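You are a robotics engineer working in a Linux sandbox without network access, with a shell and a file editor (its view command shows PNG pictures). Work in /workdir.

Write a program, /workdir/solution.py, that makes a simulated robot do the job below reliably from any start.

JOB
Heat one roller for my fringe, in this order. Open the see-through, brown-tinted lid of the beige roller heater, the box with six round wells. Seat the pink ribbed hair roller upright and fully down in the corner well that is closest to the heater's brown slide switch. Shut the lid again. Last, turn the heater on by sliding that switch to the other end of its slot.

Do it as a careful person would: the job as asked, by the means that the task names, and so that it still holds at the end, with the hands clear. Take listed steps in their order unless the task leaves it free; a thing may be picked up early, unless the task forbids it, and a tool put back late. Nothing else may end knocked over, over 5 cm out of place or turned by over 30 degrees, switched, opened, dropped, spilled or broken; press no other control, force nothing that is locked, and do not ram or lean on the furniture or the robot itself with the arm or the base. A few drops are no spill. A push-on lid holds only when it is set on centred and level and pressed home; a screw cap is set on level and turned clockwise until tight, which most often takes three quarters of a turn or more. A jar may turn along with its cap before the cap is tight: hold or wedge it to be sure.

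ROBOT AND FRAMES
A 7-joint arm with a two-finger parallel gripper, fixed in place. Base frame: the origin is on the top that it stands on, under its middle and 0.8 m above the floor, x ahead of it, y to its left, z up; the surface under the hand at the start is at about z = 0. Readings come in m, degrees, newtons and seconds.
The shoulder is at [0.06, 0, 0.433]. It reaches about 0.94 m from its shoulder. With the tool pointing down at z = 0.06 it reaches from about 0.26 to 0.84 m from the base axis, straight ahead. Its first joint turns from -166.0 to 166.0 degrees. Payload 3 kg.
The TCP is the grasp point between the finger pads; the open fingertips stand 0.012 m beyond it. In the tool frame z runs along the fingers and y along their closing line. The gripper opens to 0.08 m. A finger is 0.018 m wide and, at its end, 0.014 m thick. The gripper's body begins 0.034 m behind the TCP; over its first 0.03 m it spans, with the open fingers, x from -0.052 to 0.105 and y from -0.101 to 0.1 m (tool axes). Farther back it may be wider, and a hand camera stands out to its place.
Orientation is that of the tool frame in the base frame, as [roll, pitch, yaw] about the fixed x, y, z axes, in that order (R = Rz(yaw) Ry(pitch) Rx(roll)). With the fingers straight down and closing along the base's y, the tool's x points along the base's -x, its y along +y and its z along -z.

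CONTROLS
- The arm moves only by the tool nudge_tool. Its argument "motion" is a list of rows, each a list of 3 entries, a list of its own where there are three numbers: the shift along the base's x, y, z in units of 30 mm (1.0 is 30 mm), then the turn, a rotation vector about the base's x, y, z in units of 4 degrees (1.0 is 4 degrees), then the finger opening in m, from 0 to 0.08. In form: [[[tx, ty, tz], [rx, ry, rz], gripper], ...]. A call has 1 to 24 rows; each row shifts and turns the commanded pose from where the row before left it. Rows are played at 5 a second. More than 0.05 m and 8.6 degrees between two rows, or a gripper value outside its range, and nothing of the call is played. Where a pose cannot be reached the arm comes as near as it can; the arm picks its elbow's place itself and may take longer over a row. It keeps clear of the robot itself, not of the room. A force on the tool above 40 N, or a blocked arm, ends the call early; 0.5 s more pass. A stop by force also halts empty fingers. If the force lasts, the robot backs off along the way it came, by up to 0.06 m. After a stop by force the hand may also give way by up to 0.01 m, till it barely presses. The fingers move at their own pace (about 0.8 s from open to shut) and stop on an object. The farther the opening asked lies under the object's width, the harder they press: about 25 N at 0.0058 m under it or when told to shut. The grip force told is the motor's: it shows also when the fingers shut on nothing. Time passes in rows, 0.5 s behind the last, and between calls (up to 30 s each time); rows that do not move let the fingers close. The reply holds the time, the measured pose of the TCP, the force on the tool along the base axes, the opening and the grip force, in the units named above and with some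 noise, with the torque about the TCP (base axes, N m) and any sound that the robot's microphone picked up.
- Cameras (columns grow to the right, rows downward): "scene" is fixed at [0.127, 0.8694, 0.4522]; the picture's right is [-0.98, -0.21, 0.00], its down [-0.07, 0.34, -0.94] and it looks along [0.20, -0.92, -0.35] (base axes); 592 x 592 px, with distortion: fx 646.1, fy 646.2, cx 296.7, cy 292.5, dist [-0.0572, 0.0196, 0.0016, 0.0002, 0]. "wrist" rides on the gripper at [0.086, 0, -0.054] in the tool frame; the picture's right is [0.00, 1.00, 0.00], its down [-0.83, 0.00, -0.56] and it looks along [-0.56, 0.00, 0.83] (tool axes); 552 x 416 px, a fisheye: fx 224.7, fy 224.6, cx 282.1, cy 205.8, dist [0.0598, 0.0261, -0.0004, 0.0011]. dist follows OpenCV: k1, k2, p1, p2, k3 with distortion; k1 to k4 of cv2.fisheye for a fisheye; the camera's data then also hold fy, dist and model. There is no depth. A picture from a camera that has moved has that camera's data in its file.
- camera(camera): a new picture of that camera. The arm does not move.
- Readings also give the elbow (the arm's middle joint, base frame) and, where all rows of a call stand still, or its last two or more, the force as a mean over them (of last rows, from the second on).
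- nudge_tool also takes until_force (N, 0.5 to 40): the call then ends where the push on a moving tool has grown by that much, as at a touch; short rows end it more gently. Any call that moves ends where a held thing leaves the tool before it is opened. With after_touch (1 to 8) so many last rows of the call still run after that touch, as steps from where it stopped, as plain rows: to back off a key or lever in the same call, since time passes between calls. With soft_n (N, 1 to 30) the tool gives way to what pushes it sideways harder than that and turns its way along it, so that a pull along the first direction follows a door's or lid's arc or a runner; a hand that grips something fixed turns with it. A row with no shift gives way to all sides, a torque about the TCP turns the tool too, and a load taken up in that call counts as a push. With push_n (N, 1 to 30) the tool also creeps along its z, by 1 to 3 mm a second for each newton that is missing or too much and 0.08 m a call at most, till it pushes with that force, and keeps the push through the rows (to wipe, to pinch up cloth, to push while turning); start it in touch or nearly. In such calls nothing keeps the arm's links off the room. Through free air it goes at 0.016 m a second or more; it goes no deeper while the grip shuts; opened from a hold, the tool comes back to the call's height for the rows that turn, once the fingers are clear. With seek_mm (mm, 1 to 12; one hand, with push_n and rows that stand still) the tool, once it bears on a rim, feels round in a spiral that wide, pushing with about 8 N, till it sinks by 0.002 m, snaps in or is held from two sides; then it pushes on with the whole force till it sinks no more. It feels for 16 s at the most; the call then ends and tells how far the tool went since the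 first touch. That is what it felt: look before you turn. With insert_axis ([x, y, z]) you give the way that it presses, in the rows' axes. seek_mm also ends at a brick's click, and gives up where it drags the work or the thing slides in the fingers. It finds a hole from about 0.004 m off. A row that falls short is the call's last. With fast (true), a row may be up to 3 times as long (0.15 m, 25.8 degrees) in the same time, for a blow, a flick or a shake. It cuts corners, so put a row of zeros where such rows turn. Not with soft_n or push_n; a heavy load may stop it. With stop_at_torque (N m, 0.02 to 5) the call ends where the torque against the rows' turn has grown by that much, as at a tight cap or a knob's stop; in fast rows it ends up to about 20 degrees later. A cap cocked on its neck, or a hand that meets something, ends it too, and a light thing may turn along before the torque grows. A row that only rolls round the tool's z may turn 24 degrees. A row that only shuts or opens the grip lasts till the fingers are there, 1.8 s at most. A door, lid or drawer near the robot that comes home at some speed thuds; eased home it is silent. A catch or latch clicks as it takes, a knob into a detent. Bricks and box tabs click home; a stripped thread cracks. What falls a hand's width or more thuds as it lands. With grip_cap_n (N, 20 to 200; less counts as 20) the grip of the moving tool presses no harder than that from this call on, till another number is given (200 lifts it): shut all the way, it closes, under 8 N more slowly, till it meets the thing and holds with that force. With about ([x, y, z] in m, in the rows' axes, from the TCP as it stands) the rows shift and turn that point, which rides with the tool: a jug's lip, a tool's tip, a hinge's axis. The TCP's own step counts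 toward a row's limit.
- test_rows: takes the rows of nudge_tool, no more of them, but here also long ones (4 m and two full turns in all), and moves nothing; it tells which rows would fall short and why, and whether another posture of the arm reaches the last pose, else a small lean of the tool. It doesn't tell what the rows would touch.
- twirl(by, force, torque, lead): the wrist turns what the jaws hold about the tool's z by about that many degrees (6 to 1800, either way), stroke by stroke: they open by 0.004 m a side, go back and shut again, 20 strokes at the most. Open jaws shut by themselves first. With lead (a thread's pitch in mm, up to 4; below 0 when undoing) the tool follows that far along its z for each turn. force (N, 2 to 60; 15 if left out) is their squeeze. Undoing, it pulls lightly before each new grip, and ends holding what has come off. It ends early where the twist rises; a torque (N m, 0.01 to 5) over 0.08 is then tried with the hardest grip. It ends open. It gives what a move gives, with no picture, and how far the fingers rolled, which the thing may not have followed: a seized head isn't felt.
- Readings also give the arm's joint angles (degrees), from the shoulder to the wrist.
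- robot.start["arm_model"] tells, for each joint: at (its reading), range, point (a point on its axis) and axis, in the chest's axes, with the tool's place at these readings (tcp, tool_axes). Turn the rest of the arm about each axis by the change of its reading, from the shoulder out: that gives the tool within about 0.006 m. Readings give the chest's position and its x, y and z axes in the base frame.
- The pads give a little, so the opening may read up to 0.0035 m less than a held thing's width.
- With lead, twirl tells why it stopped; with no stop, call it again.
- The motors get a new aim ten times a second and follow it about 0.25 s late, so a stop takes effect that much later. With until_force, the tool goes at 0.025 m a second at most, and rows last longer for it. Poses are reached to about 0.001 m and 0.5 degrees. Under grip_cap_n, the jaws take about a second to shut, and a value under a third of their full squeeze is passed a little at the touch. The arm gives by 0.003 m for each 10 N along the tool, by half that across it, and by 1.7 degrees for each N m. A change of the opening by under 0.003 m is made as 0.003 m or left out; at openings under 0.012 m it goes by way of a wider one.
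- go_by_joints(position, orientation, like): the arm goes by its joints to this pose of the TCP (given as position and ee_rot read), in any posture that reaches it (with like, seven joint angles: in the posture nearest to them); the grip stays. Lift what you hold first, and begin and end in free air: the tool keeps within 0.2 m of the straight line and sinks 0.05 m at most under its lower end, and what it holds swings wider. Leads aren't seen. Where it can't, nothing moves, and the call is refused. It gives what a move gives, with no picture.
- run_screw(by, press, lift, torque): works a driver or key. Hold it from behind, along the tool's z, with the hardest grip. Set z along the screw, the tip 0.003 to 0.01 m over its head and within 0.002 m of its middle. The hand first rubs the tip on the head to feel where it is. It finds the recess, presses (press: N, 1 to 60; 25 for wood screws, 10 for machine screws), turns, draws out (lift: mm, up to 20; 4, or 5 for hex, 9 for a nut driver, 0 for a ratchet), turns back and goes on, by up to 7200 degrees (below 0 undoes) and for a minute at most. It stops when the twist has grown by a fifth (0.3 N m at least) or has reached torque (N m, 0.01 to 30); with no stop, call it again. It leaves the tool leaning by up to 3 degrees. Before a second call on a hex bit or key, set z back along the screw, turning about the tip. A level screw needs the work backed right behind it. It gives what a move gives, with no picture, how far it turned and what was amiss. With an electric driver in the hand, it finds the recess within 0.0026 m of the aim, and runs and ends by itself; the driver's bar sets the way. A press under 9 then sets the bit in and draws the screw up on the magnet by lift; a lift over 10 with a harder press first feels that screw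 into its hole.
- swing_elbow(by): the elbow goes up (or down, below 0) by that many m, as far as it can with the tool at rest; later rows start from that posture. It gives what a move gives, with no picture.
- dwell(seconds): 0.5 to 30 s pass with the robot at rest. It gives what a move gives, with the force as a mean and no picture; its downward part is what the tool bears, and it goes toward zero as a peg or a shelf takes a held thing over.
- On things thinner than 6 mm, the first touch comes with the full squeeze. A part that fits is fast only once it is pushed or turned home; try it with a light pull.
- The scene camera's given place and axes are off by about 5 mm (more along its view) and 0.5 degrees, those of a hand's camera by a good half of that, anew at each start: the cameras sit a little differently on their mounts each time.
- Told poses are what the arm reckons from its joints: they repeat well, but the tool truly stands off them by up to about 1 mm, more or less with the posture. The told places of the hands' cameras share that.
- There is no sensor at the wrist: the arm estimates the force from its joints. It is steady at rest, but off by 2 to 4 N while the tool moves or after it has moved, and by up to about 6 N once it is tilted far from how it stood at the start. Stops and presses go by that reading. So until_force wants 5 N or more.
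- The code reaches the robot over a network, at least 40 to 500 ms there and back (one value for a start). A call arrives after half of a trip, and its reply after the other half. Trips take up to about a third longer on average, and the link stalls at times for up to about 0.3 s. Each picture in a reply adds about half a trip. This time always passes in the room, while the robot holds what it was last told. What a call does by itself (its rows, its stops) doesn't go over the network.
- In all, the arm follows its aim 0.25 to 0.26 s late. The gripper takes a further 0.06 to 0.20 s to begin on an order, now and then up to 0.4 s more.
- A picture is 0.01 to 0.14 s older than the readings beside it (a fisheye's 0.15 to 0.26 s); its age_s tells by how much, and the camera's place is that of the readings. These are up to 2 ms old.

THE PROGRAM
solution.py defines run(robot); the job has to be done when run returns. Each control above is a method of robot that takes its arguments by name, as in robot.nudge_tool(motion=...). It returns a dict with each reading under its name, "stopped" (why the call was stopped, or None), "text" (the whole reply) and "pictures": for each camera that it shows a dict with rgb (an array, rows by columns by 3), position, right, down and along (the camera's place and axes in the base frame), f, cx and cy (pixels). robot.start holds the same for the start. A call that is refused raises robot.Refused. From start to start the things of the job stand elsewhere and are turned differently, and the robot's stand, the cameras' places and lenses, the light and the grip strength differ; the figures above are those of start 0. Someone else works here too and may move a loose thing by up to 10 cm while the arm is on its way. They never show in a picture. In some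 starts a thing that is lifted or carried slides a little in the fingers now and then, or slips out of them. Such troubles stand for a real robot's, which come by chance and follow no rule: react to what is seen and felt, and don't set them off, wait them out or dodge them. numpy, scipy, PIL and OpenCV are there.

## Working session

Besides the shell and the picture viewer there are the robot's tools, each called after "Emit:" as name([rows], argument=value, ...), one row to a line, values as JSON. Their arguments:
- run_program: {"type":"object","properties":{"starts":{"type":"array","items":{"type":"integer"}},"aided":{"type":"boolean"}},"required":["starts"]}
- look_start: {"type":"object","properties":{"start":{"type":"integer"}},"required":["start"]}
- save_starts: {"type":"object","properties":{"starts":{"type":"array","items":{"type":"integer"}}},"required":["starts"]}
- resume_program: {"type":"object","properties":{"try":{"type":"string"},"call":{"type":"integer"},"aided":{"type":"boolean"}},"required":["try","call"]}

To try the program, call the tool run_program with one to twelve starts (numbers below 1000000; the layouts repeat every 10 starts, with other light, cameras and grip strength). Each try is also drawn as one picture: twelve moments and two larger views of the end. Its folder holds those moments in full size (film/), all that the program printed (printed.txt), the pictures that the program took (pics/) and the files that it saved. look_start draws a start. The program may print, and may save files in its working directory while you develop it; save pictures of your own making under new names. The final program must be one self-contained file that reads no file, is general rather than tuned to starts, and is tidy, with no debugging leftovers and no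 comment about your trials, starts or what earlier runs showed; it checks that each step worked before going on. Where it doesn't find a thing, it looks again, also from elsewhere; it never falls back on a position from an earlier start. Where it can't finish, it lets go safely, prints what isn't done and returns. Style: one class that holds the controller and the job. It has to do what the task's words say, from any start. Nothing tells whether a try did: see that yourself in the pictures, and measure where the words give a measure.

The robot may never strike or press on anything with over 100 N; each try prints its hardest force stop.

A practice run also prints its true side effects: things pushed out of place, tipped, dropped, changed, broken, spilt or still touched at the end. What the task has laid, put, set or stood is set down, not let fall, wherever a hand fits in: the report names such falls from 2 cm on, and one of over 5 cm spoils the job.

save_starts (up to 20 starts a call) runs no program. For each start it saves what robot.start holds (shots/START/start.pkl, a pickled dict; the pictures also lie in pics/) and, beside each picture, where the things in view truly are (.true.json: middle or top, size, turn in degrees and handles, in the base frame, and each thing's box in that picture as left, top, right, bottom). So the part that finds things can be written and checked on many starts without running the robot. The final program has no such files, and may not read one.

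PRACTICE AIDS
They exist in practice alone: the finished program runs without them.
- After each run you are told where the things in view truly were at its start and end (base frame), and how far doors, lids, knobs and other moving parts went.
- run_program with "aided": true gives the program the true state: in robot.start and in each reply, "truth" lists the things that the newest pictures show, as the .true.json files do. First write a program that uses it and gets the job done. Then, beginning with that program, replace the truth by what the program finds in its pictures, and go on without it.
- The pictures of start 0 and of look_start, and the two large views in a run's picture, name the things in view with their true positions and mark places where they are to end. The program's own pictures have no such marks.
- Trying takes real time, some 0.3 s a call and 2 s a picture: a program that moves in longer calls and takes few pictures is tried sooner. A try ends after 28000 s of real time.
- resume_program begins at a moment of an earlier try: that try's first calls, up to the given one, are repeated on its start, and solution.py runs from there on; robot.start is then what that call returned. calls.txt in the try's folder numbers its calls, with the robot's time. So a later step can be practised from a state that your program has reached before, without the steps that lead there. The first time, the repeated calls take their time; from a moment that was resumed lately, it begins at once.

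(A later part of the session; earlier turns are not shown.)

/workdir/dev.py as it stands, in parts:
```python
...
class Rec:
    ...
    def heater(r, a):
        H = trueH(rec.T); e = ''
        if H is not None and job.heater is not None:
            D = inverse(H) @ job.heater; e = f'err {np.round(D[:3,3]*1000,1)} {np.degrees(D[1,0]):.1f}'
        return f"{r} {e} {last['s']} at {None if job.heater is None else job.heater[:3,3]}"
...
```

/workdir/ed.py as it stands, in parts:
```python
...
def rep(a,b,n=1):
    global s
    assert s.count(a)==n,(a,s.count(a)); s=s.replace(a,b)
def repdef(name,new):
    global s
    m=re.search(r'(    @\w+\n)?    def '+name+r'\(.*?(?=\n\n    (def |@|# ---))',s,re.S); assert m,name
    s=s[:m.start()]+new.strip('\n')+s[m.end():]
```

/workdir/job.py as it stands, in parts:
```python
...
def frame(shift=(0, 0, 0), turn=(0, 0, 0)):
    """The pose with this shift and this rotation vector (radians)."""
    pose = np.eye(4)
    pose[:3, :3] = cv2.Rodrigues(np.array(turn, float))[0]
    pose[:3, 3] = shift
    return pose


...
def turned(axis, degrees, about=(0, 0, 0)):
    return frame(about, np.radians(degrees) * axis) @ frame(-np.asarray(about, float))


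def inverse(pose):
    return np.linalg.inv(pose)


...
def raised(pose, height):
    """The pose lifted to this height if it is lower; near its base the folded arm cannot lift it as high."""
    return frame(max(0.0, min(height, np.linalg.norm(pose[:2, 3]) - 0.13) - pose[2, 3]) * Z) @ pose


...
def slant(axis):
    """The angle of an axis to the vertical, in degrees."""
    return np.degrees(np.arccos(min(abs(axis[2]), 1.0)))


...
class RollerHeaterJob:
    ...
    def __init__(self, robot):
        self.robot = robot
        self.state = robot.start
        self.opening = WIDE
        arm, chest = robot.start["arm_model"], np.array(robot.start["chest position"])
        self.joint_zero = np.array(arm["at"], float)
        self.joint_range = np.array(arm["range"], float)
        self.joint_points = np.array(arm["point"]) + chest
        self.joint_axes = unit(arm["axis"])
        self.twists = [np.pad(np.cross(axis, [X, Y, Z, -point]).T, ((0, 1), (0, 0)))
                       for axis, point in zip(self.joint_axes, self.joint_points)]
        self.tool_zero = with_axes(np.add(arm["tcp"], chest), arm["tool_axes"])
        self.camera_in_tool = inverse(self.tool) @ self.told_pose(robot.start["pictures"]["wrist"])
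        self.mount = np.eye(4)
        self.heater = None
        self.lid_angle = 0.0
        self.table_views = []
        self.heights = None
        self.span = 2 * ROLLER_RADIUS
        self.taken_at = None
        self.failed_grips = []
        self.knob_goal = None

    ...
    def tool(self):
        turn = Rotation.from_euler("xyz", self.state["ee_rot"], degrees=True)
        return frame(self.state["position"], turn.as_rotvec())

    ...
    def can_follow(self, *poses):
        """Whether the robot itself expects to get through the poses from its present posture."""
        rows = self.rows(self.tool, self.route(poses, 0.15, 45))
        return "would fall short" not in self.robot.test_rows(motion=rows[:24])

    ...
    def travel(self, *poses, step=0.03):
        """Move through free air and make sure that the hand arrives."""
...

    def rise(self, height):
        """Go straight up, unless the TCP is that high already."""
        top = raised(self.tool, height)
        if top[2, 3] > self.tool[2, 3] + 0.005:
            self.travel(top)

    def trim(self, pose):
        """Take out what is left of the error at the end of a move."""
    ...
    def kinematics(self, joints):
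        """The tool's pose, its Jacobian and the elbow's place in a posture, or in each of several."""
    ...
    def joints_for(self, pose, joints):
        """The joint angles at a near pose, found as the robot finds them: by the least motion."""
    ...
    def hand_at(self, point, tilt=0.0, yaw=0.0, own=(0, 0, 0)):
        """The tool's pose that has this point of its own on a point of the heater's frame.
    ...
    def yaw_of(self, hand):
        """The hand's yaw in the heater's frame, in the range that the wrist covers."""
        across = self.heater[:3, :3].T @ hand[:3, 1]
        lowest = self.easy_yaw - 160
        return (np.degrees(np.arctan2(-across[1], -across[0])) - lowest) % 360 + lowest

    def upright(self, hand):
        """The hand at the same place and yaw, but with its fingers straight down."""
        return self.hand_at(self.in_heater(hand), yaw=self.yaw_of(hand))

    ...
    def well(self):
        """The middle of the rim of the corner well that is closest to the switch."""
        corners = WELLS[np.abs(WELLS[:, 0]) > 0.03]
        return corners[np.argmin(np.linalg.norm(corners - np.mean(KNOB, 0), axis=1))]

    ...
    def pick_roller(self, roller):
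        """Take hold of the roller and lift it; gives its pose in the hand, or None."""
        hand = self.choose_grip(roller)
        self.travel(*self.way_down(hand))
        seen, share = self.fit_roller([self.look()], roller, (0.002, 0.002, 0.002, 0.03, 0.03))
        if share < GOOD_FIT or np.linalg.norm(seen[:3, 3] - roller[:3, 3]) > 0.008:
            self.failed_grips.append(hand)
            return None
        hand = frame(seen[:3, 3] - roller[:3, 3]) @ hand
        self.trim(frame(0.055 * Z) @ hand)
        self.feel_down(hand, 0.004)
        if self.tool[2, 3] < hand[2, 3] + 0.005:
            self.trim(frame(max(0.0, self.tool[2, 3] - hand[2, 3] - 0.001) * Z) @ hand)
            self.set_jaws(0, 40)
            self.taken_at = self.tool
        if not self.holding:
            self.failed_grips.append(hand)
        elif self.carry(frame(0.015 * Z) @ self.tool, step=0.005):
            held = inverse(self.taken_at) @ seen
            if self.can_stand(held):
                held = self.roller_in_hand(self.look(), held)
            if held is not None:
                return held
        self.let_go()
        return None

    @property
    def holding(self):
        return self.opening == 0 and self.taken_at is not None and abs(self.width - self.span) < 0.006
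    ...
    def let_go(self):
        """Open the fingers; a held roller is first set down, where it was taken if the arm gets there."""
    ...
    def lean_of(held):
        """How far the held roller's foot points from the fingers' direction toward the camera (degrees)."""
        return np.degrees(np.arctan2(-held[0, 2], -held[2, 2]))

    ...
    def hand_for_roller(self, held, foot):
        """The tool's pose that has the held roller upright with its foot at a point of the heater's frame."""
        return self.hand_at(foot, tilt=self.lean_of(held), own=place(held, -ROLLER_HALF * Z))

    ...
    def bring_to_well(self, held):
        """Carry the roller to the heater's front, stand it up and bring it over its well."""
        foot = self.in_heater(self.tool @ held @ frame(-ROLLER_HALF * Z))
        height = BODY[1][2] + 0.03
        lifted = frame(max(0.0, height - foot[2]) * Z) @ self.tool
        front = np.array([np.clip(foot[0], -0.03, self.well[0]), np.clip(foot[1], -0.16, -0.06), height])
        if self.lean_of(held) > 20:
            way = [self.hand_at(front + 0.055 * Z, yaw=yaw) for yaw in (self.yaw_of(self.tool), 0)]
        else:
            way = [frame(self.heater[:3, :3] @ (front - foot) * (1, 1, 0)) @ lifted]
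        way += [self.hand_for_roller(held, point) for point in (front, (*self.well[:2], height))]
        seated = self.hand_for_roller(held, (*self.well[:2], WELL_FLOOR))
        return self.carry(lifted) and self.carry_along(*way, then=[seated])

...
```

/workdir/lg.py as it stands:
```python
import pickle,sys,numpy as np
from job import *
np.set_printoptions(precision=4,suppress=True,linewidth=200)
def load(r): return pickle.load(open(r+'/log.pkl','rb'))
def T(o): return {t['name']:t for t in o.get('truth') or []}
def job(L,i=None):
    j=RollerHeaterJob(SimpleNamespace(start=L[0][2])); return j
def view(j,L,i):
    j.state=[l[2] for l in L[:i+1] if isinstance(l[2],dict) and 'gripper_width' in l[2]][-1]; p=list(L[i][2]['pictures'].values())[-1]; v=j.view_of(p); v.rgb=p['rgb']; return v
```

```bash
cd /workdir && cat dev.py drop.py mkdev.sh ed.py && cat sim.py
```

```text
# ======================= dev wrapper =======================
import pickle, time, traceback, functools
_trace = open('trace.txt', 'w'); _print = print
def dprint(*a): _print(*a, file=_trace); _trace.flush()
np.set_printoptions(precision=4, suppress=True, linewidth=220)
class Rec:
    def __init__(s, robot):
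        s.r = robot; s.start = robot.start; s.Refused = robot.Refused; s.log = [('start', {}, dict(robot.start))]; s.T = {}; s.job = None; s.note(robot.start)
    def note(s, o):
        for t in o.get('truth') or []: s.T[t['name']] = t
    def __getattr__(s, name):
        def call(**kw):
            try: o = getattr(s.r, name)(**kw)
            except s.Refused as e:
                s.log.append((name, kw, ('refused', str(e)))); dprint('   REFUSED', name, e); raise
            s.log.append((name, kw, dict(o))); s.note(o)
            if name not in ('camera', 'dwell') and 'position' in o:
                H = s.job.heater if s.job.heater is not None else np.eye(4)
                ex = {k: v for k, v in o.items() if k not in ('stopped','text','clock','position','ee_rot','force','mean force','ft_torque','gripper_width','gripper_force','joint angles','elbow',"joints allow a turn about the tool's z of",'chest position','chest axes','truth','pictures')}
                op = {k: (np.round(v) if k == 'like' else v) for k, v in kw.items() if k not in ('motion', 'position', 'orientation')}
                lid = s.T.get('roller heater lid', {}).get('now', ''); sw = s.T.get('roller heater switch', {}).get('now', '')
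                dprint(f"  #{len(s.log)-1} {o['clock']:.0f}s", place(inverse(H), o['position']), 'F', np.round(H[:3, :3].T @ o['force']), 'w', o['gripper_width'], round(o['gripper_force']), 'q', np.round(o['joint angles']).astype(int), lid, sw, op or '', ex or '', (o['stopped'] or '')[:90])
            return o
        return call
def trueH(T):
    l = T.get('roller heater lid')
    if not l: return None
    w = np.array(T['front right roller well']['top']); k = np.array(l['pivot']); ax = l['axis']; yaw = np.arctan2(-ax[1], -ax[0])
    R = frame(turn=(0, 0, yaw)); c = (w - place(R, (0.0617, -0.0122, 0.03)) + k - place(R, (0, 0.0905, 0.058))) / 2
    return frame(c * (1, 1, 0)) @ R
def desc(p): return None if p is None else f"c {p[:3,3]} ax {np.round(p[:3,2],3)}"
def instrument(job, rec):
    def wrap(name, show):
        if not hasattr(job, name): return
        f = getattr(job, name)
        def g(*a, **k):
            t = time.process_time(); r = f(*a, **k)
            try: dprint(f'{name} [{time.process_time()-t:.1f}s]', show(r, a))
            except Exception: traceback.print_exc()
            return r
        setattr(job, name, g)
    last = {}
    m0 = job.move
    def move(*poses, step=0.03, **k):
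        m = job.margin(job.route(poses, step))
        if m < 3: dprint('LOWMARGIN', round(m))
        return m0(*poses, step=step, **k)
    job.move = move
    f0 = job.fit
    def fit(*a, **k):
        r = f0(*a, **k); last['s'] = r[1].tolist(); return r
    job.fit = fit
    def heater(r, a):
        H = trueH(rec.T); e = ''
        if H is not None and job.heater is not None:
            D = inverse(H) @ job.heater; e = f'err {np.round(D[:3,3]*1000,1)} {np.degrees(D[1,0]):.1f}'
        return f"{r} {e} {last['s']} at {None if job.heater is None else job.heater[:3,3]}"
    def rol(r, a):
        t = rec.T.get('pink hair roller'); e = ''
        if t and r is not None: e = f"errH {np.round(job.heater[:3,:3].T@(r[:3,3]-t['centre'])*1000,1)} tilt {t['tilt']}"
        return f"{desc(r)} {e}"
    wrap('fit_heater', heater); wrap('calibrate_on_pads', lambda r, a: job.mount[:3, 3]); wrap('spot_lid', lambda r, a: r)
    wrap('match_ledge', lambda r, a: None if r is None else (r[:3, 3], round(np.degrees(np.arctan2(r[1, 0], r[0, 0])))))
    wrap('measure_lid', lambda r, a: (r, rec.T.get('roller heater lid', {}).get('now'), last['s']))
    wrap('measure_knob', lambda r, a: (r, rec.T.get('roller heater switch', {}).get('now'), last['s']))
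    wrap('fit_roller', lambda r, a: (rol(r[0], a), round(float(r[1]), 2))); wrap('map_heights', lambda r, a: ''); wrap('locate_roller', lambda r, a: desc(r)); wrap('seen_seated', lambda r, a: r); wrap('lay_down', lambda r, a: r); wrap('pick_roller', lambda r, a: desc(r))
    wrap('roller_in_hand', lambda r, a: desc(r)); wrap('limber', lambda r, a: r); wrap('can_follow', lambda r, a: r); wrap('choose_grip', lambda r, a: (job.yaw_of(r), round(slant(r[:3,2])), job.opening, job.crowding(r, job.opening))); wrap('survey', lambda r, a: (job.mount[:3, 3], cv2.Rodrigues(job.mount[:3, :3])[0].ravel()))
def run(robot):
    rec = Rec(robot); job = RollerHeaterJob(rec); rec.job = job; instrument(job, rec)
    try: job.run()
    except Exception: traceback.print_exc(file=__import__('sys').stdout)
    finally:
        if 'replay' not in vars(robot): pickle.dump(rec.log, open('log.pkl', 'wb'))

# dev only: let the roller fall at a chosen point of the carry, to exercise the recovery
def run(robot):
    rec = Rec(robot); job = RollerHeaterJob(rec); rec.job = job; instrument(job, rec)
    n = [0]; c0 = job.carry
    rng = np.random.default_rng(int(robot.start['pictures']['wrist']['rgb'].sum()))
    when = WHEN[rng.integers(len(WHEN))]
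    def carry(*poses, **kw):
        n[0] += 1
        if n[0] == when:
            dprint('DROP at carry', n[0])
            way = between(job.tool, poses[-1:], 0.02); k = max(1, int(len(way) * rng.uniform(0.05, 0.9))); start = job.tool
            job.play(start, way[:k]); job.opening = 0.05
            job.play(job.tool, [frame((*rng.normal(0, 0.012, 2), 0)) @ job.tool] * 2); job.opening = 0; job.play(job.tool, [job.tool] * 2)
            job.taken_at = None
            return False
        return c0(*poses, **kw)
    job.carry = carry
    try: job.run()
    except Exception: traceback.print_exc(file=__import__('sys').stdout)
    finally: pickle.dump(rec.log, open('log.pkl', 'wb'))
WHEN = [3, 3, 5]
#!/bin/bash
cat job.py dev.py $1 > solution.py
import re
s=open('job.py').read()
def rep(a,b,n=1):
    global s
    assert s.count(a)==n,(a,s.count(a)); s=s.replace(a,b)
def repdef(name,new):
    global s
    m=re.search(r'(    @\w+\n)?    def '+name+r'\(.*?(?=\n\n    (def |@|# ---))',s,re.S); assert m,name
    s=s[:m.start()]+new.strip('\n')+s[m.end():]
"""offline kinematic simulator: python sim.py FIRST LAST [v]"""
import sys,glob,pickle,os,re,time
os.environ['OMP_NUM_THREADS']=os.environ['OPENBLAS_NUM_THREADS']='1'
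from job import *
np.set_printoptions(precision=3,suppress=True,linewidth=200)
if not os.path.exists('starts.pkl'):
    S={}
    for d in sorted(glob.glob('runs/0*')):
        try: L=pickle.load(open(d+'/log.pkl','rb'))
        except Exception: continue
        tr=[{t['name']:t for t in l[2].get('truth') or []} for l in L if isinstance(l[2],dict)]
        h=[t['hot roller heater'] for t in tr if 'hot roller heater' in t]; r=[t['pink hair roller'] for t in tr if 'pink hair roller' in t]
        if h and r and 'arm_model' in L[0][2] and 'pictures' in L[0][2] and 'wrist' in L[0][2]['pictures']:
            st=dict(L[0][2]); st['pictures']={k:{a:b for a,b in p.items() if a!='rgb'} for k,p in st['pictures'].items()}
            S[int(d.split('start')[1])]=(st,h[0]['centre'],r[0]['centre'])
    pickle.dump(S,open('starts.pkl','wb'))
S=pickle.load(open('starts.pkl','rb'))
def true_heights():
    c=grid(MAP_CORNER[0]+np.arange(MAP_CELLS)*MAP_CELL,MAP_CORNER[1]+np.arange(MAP_CELLS)*MAP_CELL); h=np.zeros(len(c))
    for x,y,r,z in ((-.225,-.089,.02,.233),(-.195,-.177,.038,.055),(.15,-.13,.045,.012),(.1,-.18,.015,.012),(.08,-.21,.015,.012),(.29,.153,.04,.2),(-.42,-.02,.08,.1)): h[np.hypot(c[:,0]-x,c[:,1]-y)<r]=z
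    x,y=np.abs(c[:,0]),c[:,1]
    h[(x<.105)&(y>-.0875)]=.056; h[np.hypot(c[:,0]-.054,y+.067)<.009]=.065; h[(x<.105)&(y>.086)]=.2; h[y>.245]=.5
    return np.float32(h).reshape(MAP_CELLS,MAP_CELLS)
TH=true_heights()
def th(p): return cv2.remap(TH,np.float32((p[None,:,1::-1]-MAP_CORNER[::-1])/MAP_CELL),None,cv2.INTER_NEAREST)[0]
class Fake:
    class Refused(Exception): pass
    def __init__(s,seed,verbose):
        s.rng=np.random.default_rng(seed); s.key=sorted(S)[seed%len(S)]; s.start,h,r=S[s.key]; s.v=verbose
        s.H=frame((*h[:2],0))@turned(Z,-135); s.roller=frame((*r[:2],ROLLER_HALF)); s.held=None
        s.q=np.array(s.start['joint angles'],float); s.w=0.08; s.lid=0; s.knob=0; s.pinch=None; s.ev=[]; s.n=0; s.room=99; s.drops=s.rng.choice([0,1,1,1,2]); s.until=s.rng.uniform(0.02,0.36); s.picks=0; s.swings=0; s.sig=1
        if os.environ.get('SHIFT'):
            b=np.array([s.rng.uniform(0.36,0.56),s.rng.uniform(-0.25,-0.03),0]); yaw=-135+s.rng.uniform(-1,1)*float(os.environ['SHIFT'])
            s.H=turned(Z,yaw)@frame(-b)
            while True:
                xy=np.array([s.rng.uniform(-0.25,0.1),s.rng.uniform(-0.33,-0.125)])
                if th(np.c_[xy+grid((-.03,0,.03),(-.03,0,.03)),np.zeros(9)]).max()==0: break
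            s.roller=s.H@frame((*xy,ROLLER_HALF)); s.ev.append(f'base({b[0]:.2f},{b[1]:.2f},{yaw:.0f}) roller({xy[0]:.2f},{xy[1]:.2f})')
        if os.environ.get('NODROP'): s.drops=0
    def reply(s,stopped=None,**k):
        p=s.pose; s.n+=1
        if s.v: print(s.n,place(inverse(s.H),p[:3,3]),round(s.j.yaw_of(p)) if s.j.heater is not None else '',round(slant(p[:3,2])),round(s.w,3),np.round(s.q).astype(int),stopped or '',k or '',round(np.linalg.svd(s.j.kinematics(s.q)[1])[1][-1],3),round(s.sig,3))
        return {'position':p[:3,3],'ee_rot':Rotation.from_matrix(p[:3,:3]).as_euler('xyz',degrees=True),'joint angles':s.q.copy(),'gripper_width':s.w,'force':np.zeros(3),'stopped':stopped,**k}
    def ik(s,pose,q):
        r=s.j.joint_range; q2=s.j.joints_for(pose,s.j.joints_for(pose,q))
        return q2,min((q2-r[:,0]).min(),(r[:,1]-q2).min())
    def steps(s,motion):
        p=s.pose
        for t,r,g in motion:
            n=frame(turn=np.radians(4*np.array(r)))@p; n[:3,3]=p[:3,3]+0.03*np.array(t)
            yield between(p,[n],0.03,7),g; p=n
    def test_rows(s,motion):
        q=s.q
        for way,_ in s.steps(motion):
            for p in way:
                q,m=s.ik(p,q)
                if m<0: return {'would fall short':1}
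        return {}
    def fall(s):
        c=place(inverse(s.H),s.roller[:3,3]); s.held=None; s.w=0
        for _ in range(1000):
            xy=c[:2]+s.rng.normal(0,0.06,2); yaw=s.rng.uniform(0,360); up=s.rng.random()<0.15
            R=frame((*xy,0))@turned(Z,yaw)@turned(X,0 if up else -90); pts=place(R,grid((-.016,0,.016),(-.016,0,.016),(-.034,-.017,0,.017,.034))); h=th(pts)
            if xy[0]>0.1 and xy[1]>-0.09 and not os.environ.get('SIDE'): continue
            if h.max()==0 or (h.min()>0.05 and h.max()<0.06 and xy[1]<0.03 and not up): break
        s.roller=s.H@frame((0,0,h.max()+(ROLLER_HALF if up else ROLLER_RADIUS)))@R; s.ev.append(f'fall({xy[0]:.2f},{xy[1]:.2f},{h.max():.2f},{"up" if up else round(yaw)})')
        if s.v: print(s.ev[-1])
    def jaws(s,g):
        if g==0 and s.w>0 and s.held is None and s.pinch is None:
            rel=inverse(s.pose)@s.roller; t=place(inverse(s.H),s.pose[:3,3])
            if np.linalg.norm(t-place(turned(X,-s.lid,HINGE),TAB_HOLD))<0.012: s.pinch='tab'; s.w=0.04
            elif np.linalg.norm(rel[:3,3])<0.03: s.held=rel; s.w=2*ROLLER_HALF if abs(rel[1,2])>0.9 else 2*ROLLER_RADIUS; s.picks+=1; s.ev.append(f'pick{round(slant(rel[:3,2]))}{"e" if s.w>.05 else ""}@{round(s.j.yaw_of(s.pose))}')
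            elif np.linalg.norm(t[:2]-(0.054+s.knob,-0.067))<0.01: s.pinch='knob'; s.w=0.0115
            else: s.w=0
        elif g>0:
            if s.held is not None:
                c=place(inverse(s.H),s.roller[:3,3]); low=c[2]-(ROLLER_HALF if slant(s.roller[:3,2])<45 else ROLLER_RADIUS)-(0.03 if np.hypot(c[0]-.0616,c[1]+.0127)<.005 else th(c[None])[0])
                if low>0.01: s.ev.append(f'!DROPPED{low:.2f}')
                s.roller=frame(-low*Z)@s.roller
            if s.pinch=='tab': s.lid=100 if s.pose[2,3]>0.16 else 0
            if s.pinch=='knob': s.knob=0.018
            s.held=s.pinch=None; s.w=g
    def nudge_tool(s,motion,until_force=None,**k):
        for way,g in list(s.steps(motion)):
            s.jaws(g); p=way[-1]; q,m=s.ik(p,s.q); s.room=min(s.room,m)
            if m<0: s.ev.append(f'!LIMIT{s.n}'); return s.reply(short=1)
            pts=place(inverse(s.H)@p,hand_underside(s.w)); dip=(th(pts)-pts[:,2]).max()
            if dip>0.003 and s.lid>50 and s.pinch is None and p[2,3]<s.pose[2,3]+1e-4 and not (p[2,3]>0.16 and pts[:,1].max()>0.08):
                s.ev.append('touch' if until_force else f'!HIT{s.n}')
                if until_force: return s.reply('touch')
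            d=np.linalg.norm(p[:3,3]-s.pose[:3,3]); s.q,s.pose=q,p; s.sig=min(s.sig,np.linalg.svd(s.j.kinematics(q)[1])[1][-1])
            if s.held is not None:
                s.roller=p@s.held; s.until-=d
                if s.until<0 and s.drops: s.drops-=1; s.until=s.rng.uniform(0.02,0.6); s.fall(); return s.reply('left')
        return s.reply()
    def go_by_joints(s,position,orientation,like):
        q=np.array(like)
        if s.j.kinematics(q)[2][0]<-0.05: s.ev.append('refused'); raise s.Refused('no')
        s.q=s.ik(s.pose,q)[0]; s.swings+=1; return s.reply(like=1)
class Sim(RollerHeaterJob):
    def look(s,camera='wrist'): return SimpleNamespace()
    def calibrate_on_pads(s,v): pass
    def spot_lid(s,v): return [s.robot.H[:3,3]+(*s.robot.rng.normal(0,0.02,2),0)]
    def match_ledge(s,v,spot): return s.robot.H
    def fit_heater(s,v,guess,calibrate=False): s.heater=s.robot.H; return True
    def measure_lid(s,v): return s.robot.lid
    def measure_knob(s,v): return s.robot.knob
    def locate_roller(s,v,near): return s.robot.roller.copy()
    def fit_roller(s,v,guess,spread): return s.robot.roller.copy(),0.9
    def roller_in_hand(s,v,e): return s.robot.held
    def mask_out(s,*a): pass
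    def pixels(s,*a): pass
    def map_heights(s,r): s.heights=cv2.dilate(TH,np.ones((3,3)))
def one(seed,v=False):
    import io,contextlib
    r=Fake(seed,v); j=Sim(r); r.j=j; r.pose=j.tool; t=time.time(); out=io.StringIO()
    with contextlib.redirect_stdout(sys.stdout if v else out): j.run()
    txt=out.getvalue(); ev=[e for i,e in enumerate(r.ev) if i==0 or e[:4]!=r.ev[i-1][:4] or e[0]=='p']
    bad=not txt.startswith('Done') or any(e[0]=='!' for e in ev)
    return bad,f"{seed} start{r.key} calls {r.n} swings {r.swings} room {r.room:.0f} {' '.join(ev[:14])} {'' if txt.startswith('Done') else txt[:100].replace(chr(10),' ')+('...OK' if 'Done:' in txt else '...FAIL')} {time.time()-t:.0f}s",r.room,r.picks,r.sig,r.swings
if __name__=='__main__':
    a,b=int(sys.argv[1]),int(sys.argv[2])
    if len(sys.argv)>3 and sys.argv[3]=='v': print(one(a,True)[1]); sys.exit()
    from multiprocessing import Pool
    res=Pool(2).map(one,range(a,b),1)
    for bad,l,*_ in res:
        if bad or len(sys.argv)>3: print('BAD' if bad else '   ',l)
    print('bad',sum(r[0] for r in res),'of',len(res),'room pct',np.percentile([r[2] for r in res],[0,10,50]),'sig',np.percentile([r[4] for r in res],[0,10,50]),'swings',np.mean([r[5] for r in res]),'picks',np.bincount([r[3] for r in res]))
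```

```bash
cd /workdir && cat t16.py; cat an.py
```

```text
from lg import *
L=load('runs/018_start2035'); j=job(L)
# post's foot
p=L[0][2]['pictures']['scene']; P=j.told_pose(p)
for px,z in (((488,236),0.105),((360,278),0.1),((515,244),0.1),((268,216),0.1)):
    d=P[:3,:3]@np.array([(px[0]-p['cx'])/p['f'],(px[1]-p['cy'])/p['fy'],1]); print(px,P[:3,3]+d*(z-P[2,3])/d[2])
del L
rng=np.random.default_rng(0); R=j.joint_range
def sols(pose,n=400):
    q=rng.uniform(R[:,0],R[:,1],(n,7))
    for _ in range(40):
        q2=j.joints_for(pose,q); q=q+np.clip(q2-q,-15,15)
    q=(q-R.mean(1)+180)%360-180+R.mean(1)
    p,J,e=j.kinematics(q); ok=(np.abs(p-pose).max((1,2))<1e-4)&(q>R[:,0]).all(1)&(q<R[:,1]).all(1)
    return q[ok],np.linalg.svd(J[ok],compute_uv=False)[:,-1],e[ok]
for c in ((0.376,0.231),(0.412,0.196),(0.412,0.267)):
  j.heater=frame((*c,0))@turned(Z,-135); print('base',inverse(j.heater)[:2,3])
  for yaw in (0,50,60,75,90):
    out=[]
    for z in (0.13,0.083):
        q,s,e=sols(j.hand_at((0.0616,-0.0127,z),tilt=45,yaw=yaw),500)
        room=np.minimum(q-R[:,0],R[:,1]-q); room[:,3]*=2; room=np.minimum(np.minimum(room.min(1),150*s),np.minimum(200*(e[:,0]+0.05),200*(e[:,2]-0.45)))
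        room[(q[:,6]<-120)|(np.abs(q[:,2])>90)]=-99
        if len(q): k=np.argmax(room); out.append(f'{room[k]:.0f} {np.round(q[k]).astype(int)} {np.round(e[k],2)}')
        else: out.append('none')
    print('  yaw',yaw,' | '.join(out))
import sys,glob,re,pickle,numpy as np
np.set_printoptions(precision=3,suppress=True,linewidth=200)
for d in sorted(glob.glob('runs/'+sys.argv[1]+'*')):
    try: L=open(d+'/trace.txt').read().split('\n')
    except FileNotFoundError: continue
    print('==',d, open(d+'/printed.txt').read().strip()[-150:])
    fmax=0;out=[]
    for l in L:
        m=re.match(r'\s+#(\d+) (\d+)s (\[.*?\]) F \[(.*?)\] w (\S+)',l)
        if m:
            f=np.linalg.norm([float(x) for x in m[4].split()]); fmax=max(fmax,f)
            tags=[]
            if 'heard' in l: tags.append(re.search(r"'heard': '(.*?)'",l)[1])
            s=re.search(r"'(stopped in row \d+|[a-z ]*short[a-z \d]*)': (.{0,45})",l)
            if s: tags.append(s[2][1:22] if 'force on the tool' in s[2] else s[1]+s[2])
            if f>16: tags.append(f'F{f:.0f}')
            if tags: out.append(f"#{m[1]} z{m[3].strip('[]').split()[2]} "+','.join(tags).replace('the force on the tool','touch'))
        elif 'REFUSED' in l or 'LOWM' in l or 'DROP' in l or 'choose_grip' in l or 'False' in l or ' None' in l.split('err')[0][:40]: out.append(l[:90])
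    print('  ',' | '.join(out))
    sh=[float(l.rsplit(',',1)[1].strip(' )')) for l in L if l.startswith('fit_roller')]
    print('   shares',sh,'Fmax',round(fmax))
    print('   held',[re.sub(r'\s+',' ',l.split('] ',1)[1]) for l in L if l.startswith('roller_in_hand')])
    print('   lid',[re.sub(r'np.float64\((-?\d+\.\d)\d*(e-\d+)?\)',r'\1',l.split('] ',1)[1]) for l in L if l.startswith('measure_lid')],'knob',[re.sub(r'np.float64\((-?\d+\.\d{4})\d*\)',r'\1',l.split('] ',1)[1]) for l in L if l.startswith('measure_knob')])
    try:
        Lg=pickle.load(open(d+'/log.pkl','rb'))
    except Exception: continue
    last={};ev=[]
    for i,(n,k,o) in enumerate(Lg):
        if not isinstance(o,dict): continue
        for t in o.get('truth') or []:
            if t['name'] in('pink hair roller','hot roller heater') and 'centre' in t:
                c=np.array(t['centre']); held=o.get('gripper_force',None)
                p=last.get(t['name'])
                near='position' in o and np.linalg.norm(c-o['position'])<0.045
                if p is not None and np.linalg.norm(c-p[0])>0.004 and not near and not p[1] and n!='camera': ev.append(f"#{i} {t['name'][-6:]} {p[0]}->{c} tilt {t.get('tilt')}")
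                if n!='camera' or p is None: last[t['name']]=(c,near)
    if ev: print('   moved',ev)
```

```bash
cd /workdir && cat > t17.py <<'E'
from lg import *
L=load('runs/018_start2035'); j=job(L); del L
rng=np.random.default_rng(0); R=j.joint_range
def sols(pose,n=400):
    q=rng.uniform(R[:,0],R[:,1],(n,7))
    for _ in range(40):
        q2=j.joints_for(pose,q); q=q+np.clip(q2-q,-15,15)
    q=(q-R.mean(1)+180)%360-180+R.mean(1)
    p,J,e=j.kinematics(q); ok=(np.abs(p-pose).max((1,2))<1e-4)&(q>R[:,0]).all(1)&(q<R[:,1]).all(1)
    return q[ok],np.linalg.svd(J[ok],compute_uv=False)[:,-1],e[ok]
for c in ((0.376,0.231),(0.412,0.196)):
  j.heater=frame((*c,0))@turned(Z,-135); print('base',inverse(j.heater)[:2,3])
  for tilt in (45,38):
   for yaw in (-15,0,12,25):
    out=[]
    for z in (0.13,0.115,0.083):
        q,s,e=sols(j.hand_at((0.0616,-0.0127,z),tilt=tilt,yaw=yaw),700)
        room=np.minimum(q-R[:,0],R[:,1]-q); room[:,3]*=2; room=np.minimum(np.minimum(room.min(1),150*s),np.minimum(200*(e[:,0]+0.07),200*(e[:,2]-0.45)))
        room[(q[:,6]<-120)|(np.abs(q[:,2])>90)]=-99
        if len(q): k=np.argmax(room); out.append(f'{room[k]:.0f} {np.round(q[k]).astype(int)} {np.round(e[k],2)}')
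        else: out.append('none')
    print('  tilt',tilt,'yaw',yaw,' | '.join(out))
E
python t17.py
```

```text
base [ 0.4292 -0.1025]
  tilt 45 yaw -15 0 [131  52 -57 155  22  30 111] [-0.07  0.25  0.59] | 1 [126  50 -54 154  14  27 118] [-0.04  0.26  0.6 ] | 3 [124  57 -48 151  26  26 112] [-0.05  0.28  0.56]
  tilt 45 yaw 0 3 [ 117   66  -56  129 -159  -30  -83] [-0.02  0.3   0.52] | 4 [102  56 -32 127 157 -29 -36] [0.04 0.3  0.55] | 5 [100  61 -29 124 156 -28 -33] [0.05 0.31 0.53]
  tilt 45 yaw 12 11 [110  52 -33 137 140 -22 -23] [0.   0.29 0.57] | 12 [111  56 -35 135 148 -21 -30] [-0.    0.3   0.55] | 13 [109  61 -30 133 141 -20 -20] [-0.    0.31  0.52]
  tilt 45 yaw 25 3 [123  51 -35 162  65 -15  53] [-0.06  0.27  0.58] | 8 [110  50 -25 157  74 -24  41] [-0.    0.29  0.58] | 7 [115  58 -28 158  55 -20  64] [-0.03  0.29  0.54]
  tilt 38 yaw -15 4 [124  42 -57 158  12  23 115] [-0.02  0.24  0.64] | 5 [126  49 -54 155  30  23 104] [-0.05  0.26  0.6 ] | 10 [118  51 -46 153  26  19 108] [-0.02  0.28  0.59]
  tilt 38 yaw 0 8 [126  43 -57 163   7  10 110] [-0.03  0.24  0.63] | 8 [ 97  50 -30 130 155 -25 -38] [0.07 0.29 0.58] | 10 [118  50 -44 158  19   5 105] [-0.02  0.28  0.59]
  tilt 38 yaw 12 15 [107  48 -35 138 147 -18 -36] [0.02 0.28 0.6 ] | 15 [104  48 -29 139 134 -18 -20] [0.03 0.29 0.59] | 18 [105  55 -28 136 135 -15 -17] [0.02 0.3  0.56]
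  tilt 38 yaw 25 12 [116  43 -37 166  46 -17  61] [-0.01  0.26  0.62] | 13 [110  45 -32 164  49 -20  59] [0.01 0.27 0.61] | 12 [112  53 -37 164  22 -21  85] [-0.01  0.29  0.57]
base [ 0.4299 -0.1527]
  tilt 45 yaw -15 8 [122  52 -57 156  17  22 109] [-0.03  0.27  0.59] | 7 [122  55 -53 155  25  22 105] [-0.04  0.28  0.57] | 7 [119  62 -48 151  35  21 100] [-0.04  0.3   0.53]
  tilt 45 yaw 0 8 [ 98  54 -35 132 149 -25 -34] [0.06 0.3  0.57] | 9 [ 97  56 -33 131 149 -24 -32] [0.07 0.3  0.55] | 10 [ 97  61 -31 127 150 -23 -30] [0.07 0.31 0.52]
  tilt 45 yaw 12 15 [110  56 -38 141 136 -15 -21] [0.01 0.3  0.56] | 15 [109  57 -34 141 127 -14 -10] [0.01 0.3  0.55] | 12 [109  63 -32 140 122 -12   0] [-0.    0.31  0.51]
  tilt 45 yaw 25 10 [116  54 -44 168  24 -23  81] [-0.01  0.29  0.57] | 13 [ 116   57  -57  144 -149    0 -117] [-0.    0.29  0.57] | 8 [117  67 -46 164   2 -25 107] [-0.03  0.31  0.5 ]
  tilt 38 yaw -15 12 [119  47 -56 158  25  18 100] [-0.01  0.26  0.61] | 14 [116  48 -52 157  24  16 101] [0.   0.27 0.61] | 17 [110  52 -45 154  29  13 100] [0.02 0.29 0.58]
  tilt 38 yaw 0 15 [117  45 -55 163  10   3 101] [0.   0.26 0.62] | 16 [114  47 -51 162  13   1 100] [0.01 0.27 0.61] | 18 [109  52 -42 158  27  -2  93] [0.02 0.29 0.58]
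  tilt 38 yaw 12 21 [105  49 -38 142 136 -12 -28] [0.03 0.29 0.59] | 20 [105  52 -37 141 134 -10 -24] [0.03 0.29 0.57] | 22 [ 104   58  -52  137 -142   -8 -119] [0.05 0.3  0.56]
  tilt 38 yaw 25 11 [117  54 -48 146 153   0 -52] [-0.02  0.29  0.57] | 9 [117  58 -46 145 150   2 -45] [-0.02  0.29  0.55] | 7 [115  63 -43 141 157   3 -50] [-0.02  0.3   0.52]
```

```bash
cd /workdir && cat > t18.py <<'E'
import pickle,glob,numpy as np
np.set_printoptions(precision=3,suppress=True,linewidth=200)
for d in sorted(glob.glob('runs/018*')+glob.glob('runs/015*')+glob.glob('runs/014*')+glob.glob('runs/012*')):
    try: L=pickle.load(open(d+'/log.pkl','rb'))
    except Exception as e: print(d,e); continue
    E=np.array([o['elbow'] for n,k,o in L if isinstance(o,dict) and 'elbow' in o]); Q=np.array([o['joint angles'] for n,k,o in L if isinstance(o,dict) and 'elbow' in o])
    k=np.argmin(E[:,0]); sh=sum(any('out of reach' in a for a in o) for n,kw,o in L if isinstance(o,dict))
    print(d,len(L),'min elbow',E[k],np.round(Q[k]).astype(int),'short',sh, 'j7max',Q[:,6].max())
E
python t18.py
```

```text
runs/012_start24 243 min elbow [-0.109  0.053  0.708] [  8 -36  68 161  49  46  78] short 1 j7max 116.1
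runs/012_start25 251 min elbow [-0.141 -0.004  0.69 ] [  0 -53  -4 163  -3  69  -2] short 14 j7max 118.4
runs/012_start26 182 min elbow [-0.101  0.072  0.708] [  1 -36  66 162  48  46  69] short 0 j7max 106.7
runs/012_start27 722 min elbow [-0.07   0.252  0.594] [134  59 -89 133  67  68  50] short 0 j7max 112.8
runs/014_start23 190 min elbow [-0.097  0.072  0.71 ] [  3 -33  76 154  47  46  84] short 16 j7max 118.2
runs/014_start27 183 min elbow [-0.068  0.25   0.6  ] [134  58 -88 133  66  67  51] short 0 j7max 100.8
runs/014_start28 213 min elbow [-0.111  0.047  0.707] [ 10 -36  68 160  48  46  81] short 0 j7max 107.0
runs/014_start29 170 min elbow [-0.1    0.067  0.71 ] [  3 -36  66 162  47  45  72] short 0 j7max 106.5
runs/015_start23 182 min elbow [-0.032  0.198  0.676] [137  39 -86 152  62  45  44] short 0 j7max 101.6
runs/015_start28 181 min elbow [-0.06   0.286  0.535] [128  72 -92 133  75  79   6] short 0 j7max 115.4
runs/015_start30 209 min elbow [-0.144 -0.015  0.688] [  0 -53 -10 163  -8  70  -3] short 0 j7max 109.7
runs/015_start31 239 min elbow [-0.061  0.288  0.53 ] [128  73 -92 133  76  80   6] short 0 j7max 111.4
runs/018_start2013 147 min elbow [-0.065  0.253  0.598] [133  58 -88 134  67  68  11] short 0 j7max 95.6
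runs/018_start2024 153 min elbow [-0.008  0.218  0.667] [125  34 -56 153  56  20  63] short 0 j7max 109.2
runs/018_start2035 187 min elbow [-0.084  0.274  0.538] [129  60 -45 155  34  13  99] short 18 j7max 118.5
runs/018_start2046 147 min elbow [-0.056  0.287  0.536] [127  71 -92 133  75  78   5] short 0 j7max 98.2
runs/018_start2057 160 min elbow [-0.025  0.192  0.683] [137  37 -86 152  60  43  45] short 0 j7max 107.0
runs/018_start2068 151 min elbow [-0.058  0.291  0.524] [127  74 -92 133  76  81   4] short 0 j7max 101.1
runs/018_start2079 152 min elbow [-0.145 -0.013  0.687] [  0 -53  -8 161  -7  72  -3] short 0 j7max 93.6
runs/018_start2080 142 min elbow [-0.054  0.284  0.547] [127  69 -91 133  74  77   6] short 0 j7max 92.8
runs/018_start2091 150 min elbow [-0.053  0.288  0.538] [127  71 -92 133  75  78   5] short 0 j7max 94.3
runs/018_start2102 145 min elbow [-0.034  0.201  0.673] [133  33 -58 160  68  19  56] short 0 j7max 96.7
runs/018_start2113 150 min elbow [-0.033  0.2    0.674] [133  33 -57 160  67  18  58] short 0 j7max 97.3
runs/018_start2127 160 min elbow [-0.065  0.254  0.596] [133  59 -89 134  67  68  11] short 0 j7max 106.0
```

```bash
cd /workdir && cat > p1.py <<'E'
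exec(open('ed.py').read())
repdef('rise','''
    def rise(self, height):
        """Go up, unless the TCP is that high already; a leaning hand that cannot is stood upright on the way."""
        top = raised(self.tool, height)
        if top[2, 3] > self.tool[2, 3] + 0.005:
            self.travel(top if slant(top[:3, 2]) < 15 or self.can_follow(top) else self.upright(top))
''')
rep('''        if self.lean_of(held) > 20:
            way = [self.hand_at(front + 0.055 * Z, yaw=yaw) for yaw in (self.yaw_of(self.tool), 0)]
        else:
            way = [frame(self.heater[:3, :3] @ (front - foot) * (1, 1, 0)) @ lifted]
        way += [self.hand_for_roller(held, point) for point in (front, (*self.well[:2], height))]
''','''        if self.lean_of(held) > 20:
            way = [self.hand_at(front + 0.055 * Z, yaw=yaw) for yaw in (self.yaw_of(self.tool), 0)]
            height -= 0.008
        else:
            way = [frame(self.heater[:3, :3] @ (front - foot) * (1, 1, 0)) @ lifted, self.hand_for_roller(held, front)]
        way.append(self.hand_for_roller(held, (*self.well[:2], height)))
''')
rep('''        views = []
        for x in (0.06, -0.01):
''','''        self.travel(raised(self.upright(self.tool), 0.15))
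        views = []
        for x in (0.06, -0.01):
''')
rep('''                self.let_go()
                continue
            self.rise(0.15)
            self.travel(self.upright(self.tool))
            if np.linalg.norm''','''                self.let_go()
            elif np.linalg.norm''')
open('job.py','w').write(s)
s=open('sim.py').read()
rep('''        return q2,min((q2-r[:,0]).min(),(r[:,1]-q2).min())
''','''        def gap(q): return np.linalg.norm(s.j.kinematics(q)[2][:2]-(-0.19,0.165))-0.15
        def lim(q): return min((q-r[:,0]).min(),(r[:,1]-q).min())
        def worst(q): return min(gap(q)*200,lim(q))
        for _ in range(25):
            if worst(q2)>=0: break
            free=np.linalg.svd(s.j.kinematics(q2)[1])[2][-1]
            c=max((s.j.joints_for(pose,q2+d*free) for d in (-1.5,1.5)),key=worst)
            if worst(c)<=worst(q2): break
            q2=c
        return q2,(lim(q2) if gap(q2)>=0 else -1)
''')
open('sim.py','w').write(s)
E
cp job.py job_v8b.py; python p1.py; cp job.py job_v9.py; cp job_v8.py job.py; time python sim.py 0 120 | cut -c1-200 | tail -25; cp job_v9.py job.py;  python sim.py 0 120 | cut -c1-200 | tail -25
```

```text
< truncated: earlier output is in /tmp/bash_jobs.1000/cc68f19e0400/stdout >
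ll(0.05,0.00,0.06,249) pick90e@159 pick45@120 !LIMIT83 touch !LIMIT99 pick7@0 Trouble: the roller could not be carried to its place. Done: the rol
BAD 54 start24 calls 107 swings 11 room -1 pick0@0 fall(-0.02,-0.24,0.00,46) pick45@46 !LIMIT62  5s
BAD 55 start25 calls 95 swings 15 room -1 pick0@0 fall(-0.01,-0.20,0.00,133) pick45@133 !LIMIT72 touch !LIMIT81 Trouble: the roller could not be carried to its place. The hand could not be drawn clear
BAD 62 start2 calls 108 swings 17 room -1 pick0@0 fall(0.04,-0.03,0.06,315) pick90@135 pick45@30 !LIMIT84 touch !LIMIT94 Trouble: the roller could not be carried to its place. The hand could not be dr
BAD 63 start3 calls 90 swings 13 room -1 pick0@45 fall(0.04,-0.01,0.06,137) pick45@137 !LIMIT65 Trouble: the arm does not reach a pose that it needs. The hand could not be drawn clear: the arm doe...F
BAD 72 start12 calls 86 swings 15 room -1 pick0@0 fall(-0.02,-0.20,0.00,125) pick45@125 !LIMIT61 touch !LIMIT72 Trouble: the roller could not be carried to its place. The hand could not be drawn clear
BAD 73 start13 calls 138 swings 15 room -1 pick0@45 fall(0.00,-0.27,0.00,163) pick45@163 fall(0.06,-0.28,0.00,117) pick45@117 !LIMIT76 pick90@117 pick45@30 !LIMIT120 touch !LIMIT130 Trouble: the rolle
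BAD 82 start22 calls 117 swings 16 room -1 pick0@0 fall(0.02,-0.12,0.00,110) pick90e@200 pick45@30 !LIMIT93 touch !LIMIT103 Trouble: the roller could not be carried to its place. The hand could not be
BAD 83 start23 calls 102 swings 13 room -1 pick0@45 fall(-0.05,-0.17,0.00,147) pick90@147 pick45@30 !LIMIT78 touch !LIMIT88 Trouble: the roller could not be carried to its place. The hand could not be
BAD 84 start24 calls 129 swings 13 room -1 pick0@0 fall(-0.08,-0.10,0.00,264) pick90e@174 pick45@120 !LIMIT84  10s
BAD 85 start25 calls 108 swings 17 room -1 pick0@0 fall(-0.11,-0.19,0.00,239) pick90@59 pick45@30 !LIMIT84 touch !LIMIT94 Trouble: the roller could not be carried to its place. The hand could not be d
BAD 90 start0 calls 328 swings 51 room 10 pick0@0 fall(0.02,0.03,0.06,309) !HIT59 touch !HIT69 touch !HIT78 touch !HIT86 touch !HIT94 touch !HIT105 touch Trouble: the roller could not be seated. Troub
BAD 92 start2 calls 86 swings 13 room -1 pick0@0 fall(0.02,-0.21,0.00,1) pick45@1 !LIMIT62 touch !LIMIT72 Trouble: the roller could not be carried to its place. The hand could not be drawn clear: the 
BAD 93 start3 calls 147 swings 18 room -1 pick0@45 fall(-0.05,-0.20,0.00,159) pick90@159 pick45@30 !LIMIT86 fall(-0.07,-0.19,0.00,97) pick90@97 pick45@30 !LIMIT123 touch !LIMIT133 Trouble: the roller 
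BAD 95 start5 calls 109 swings 16 room -1 pick0@0 fall(-0.07,-0.13,0.00,180) pick90@180 pick45@30 !LIMIT85 touch !LIMIT95 Trouble: the roller could not be carried to its place. The hand could not be d
BAD 102 start12 calls 109 swings 13 room -1 pick0@0 fall(-0.02,-0.02,0.06,261) pick90e@171 pick45@120 !LIMIT85 touch !LIMIT95 Trouble: the roller could not be carried to its place. The hand could not 
BAD 103 start13 calls 104 swings 13 room -1 pick0@45 fall(-0.05,-0.27,0.00,266) pick90@86 pick45@30 !LIMIT80 touch !LIMIT90 Trouble: the roller could not be carried to its place. The hand could not be
BAD 105 start15 calls 109 swings 13 room -1 pick0@0 fall(0.04,-0.03,0.06,264) pick90@84 pick45@30 !LIMIT86 !DROPPED0.09 !LIMIT94 Trouble: the roller could not be carried to its place. The hand could n
BAD 109 start19 calls 115 swings 21 room 1 pick0@0 fall(0.07,-0.04,0.06,181) pick45@181 !HIT60  6s
BAD 113 start23 calls 87 swings 13 room -1 pick0@45 fall(-0.06,-0.31,0.00,221) pick45@221 !LIMIT64 touch !LIMIT73 Trouble: the roller could not be carried to its place. The hand could not be drawn cle
BAD 115 start25 calls 106 swings 15 room -1 pick0@0 fall(-0.13,-0.19,0.00,148) pick90e@58 pick45@120 !LIMIT82 touch !LIMIT92 Trouble: the roller could not be carried to its place. The hand could not b
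bad 33 of 120 room pct [-1.    -1.     2.822] sig [0.021 0.046 0.056] swings 17.241666666666667 picks [ 0 32 39 33  7  9]
Still running in the background as job /tmp/bash_jobs.1000/cc68f19e0400 (pid 6422).
real	6m28.024s
user	12m44.850s
sys	0m0.315s
```

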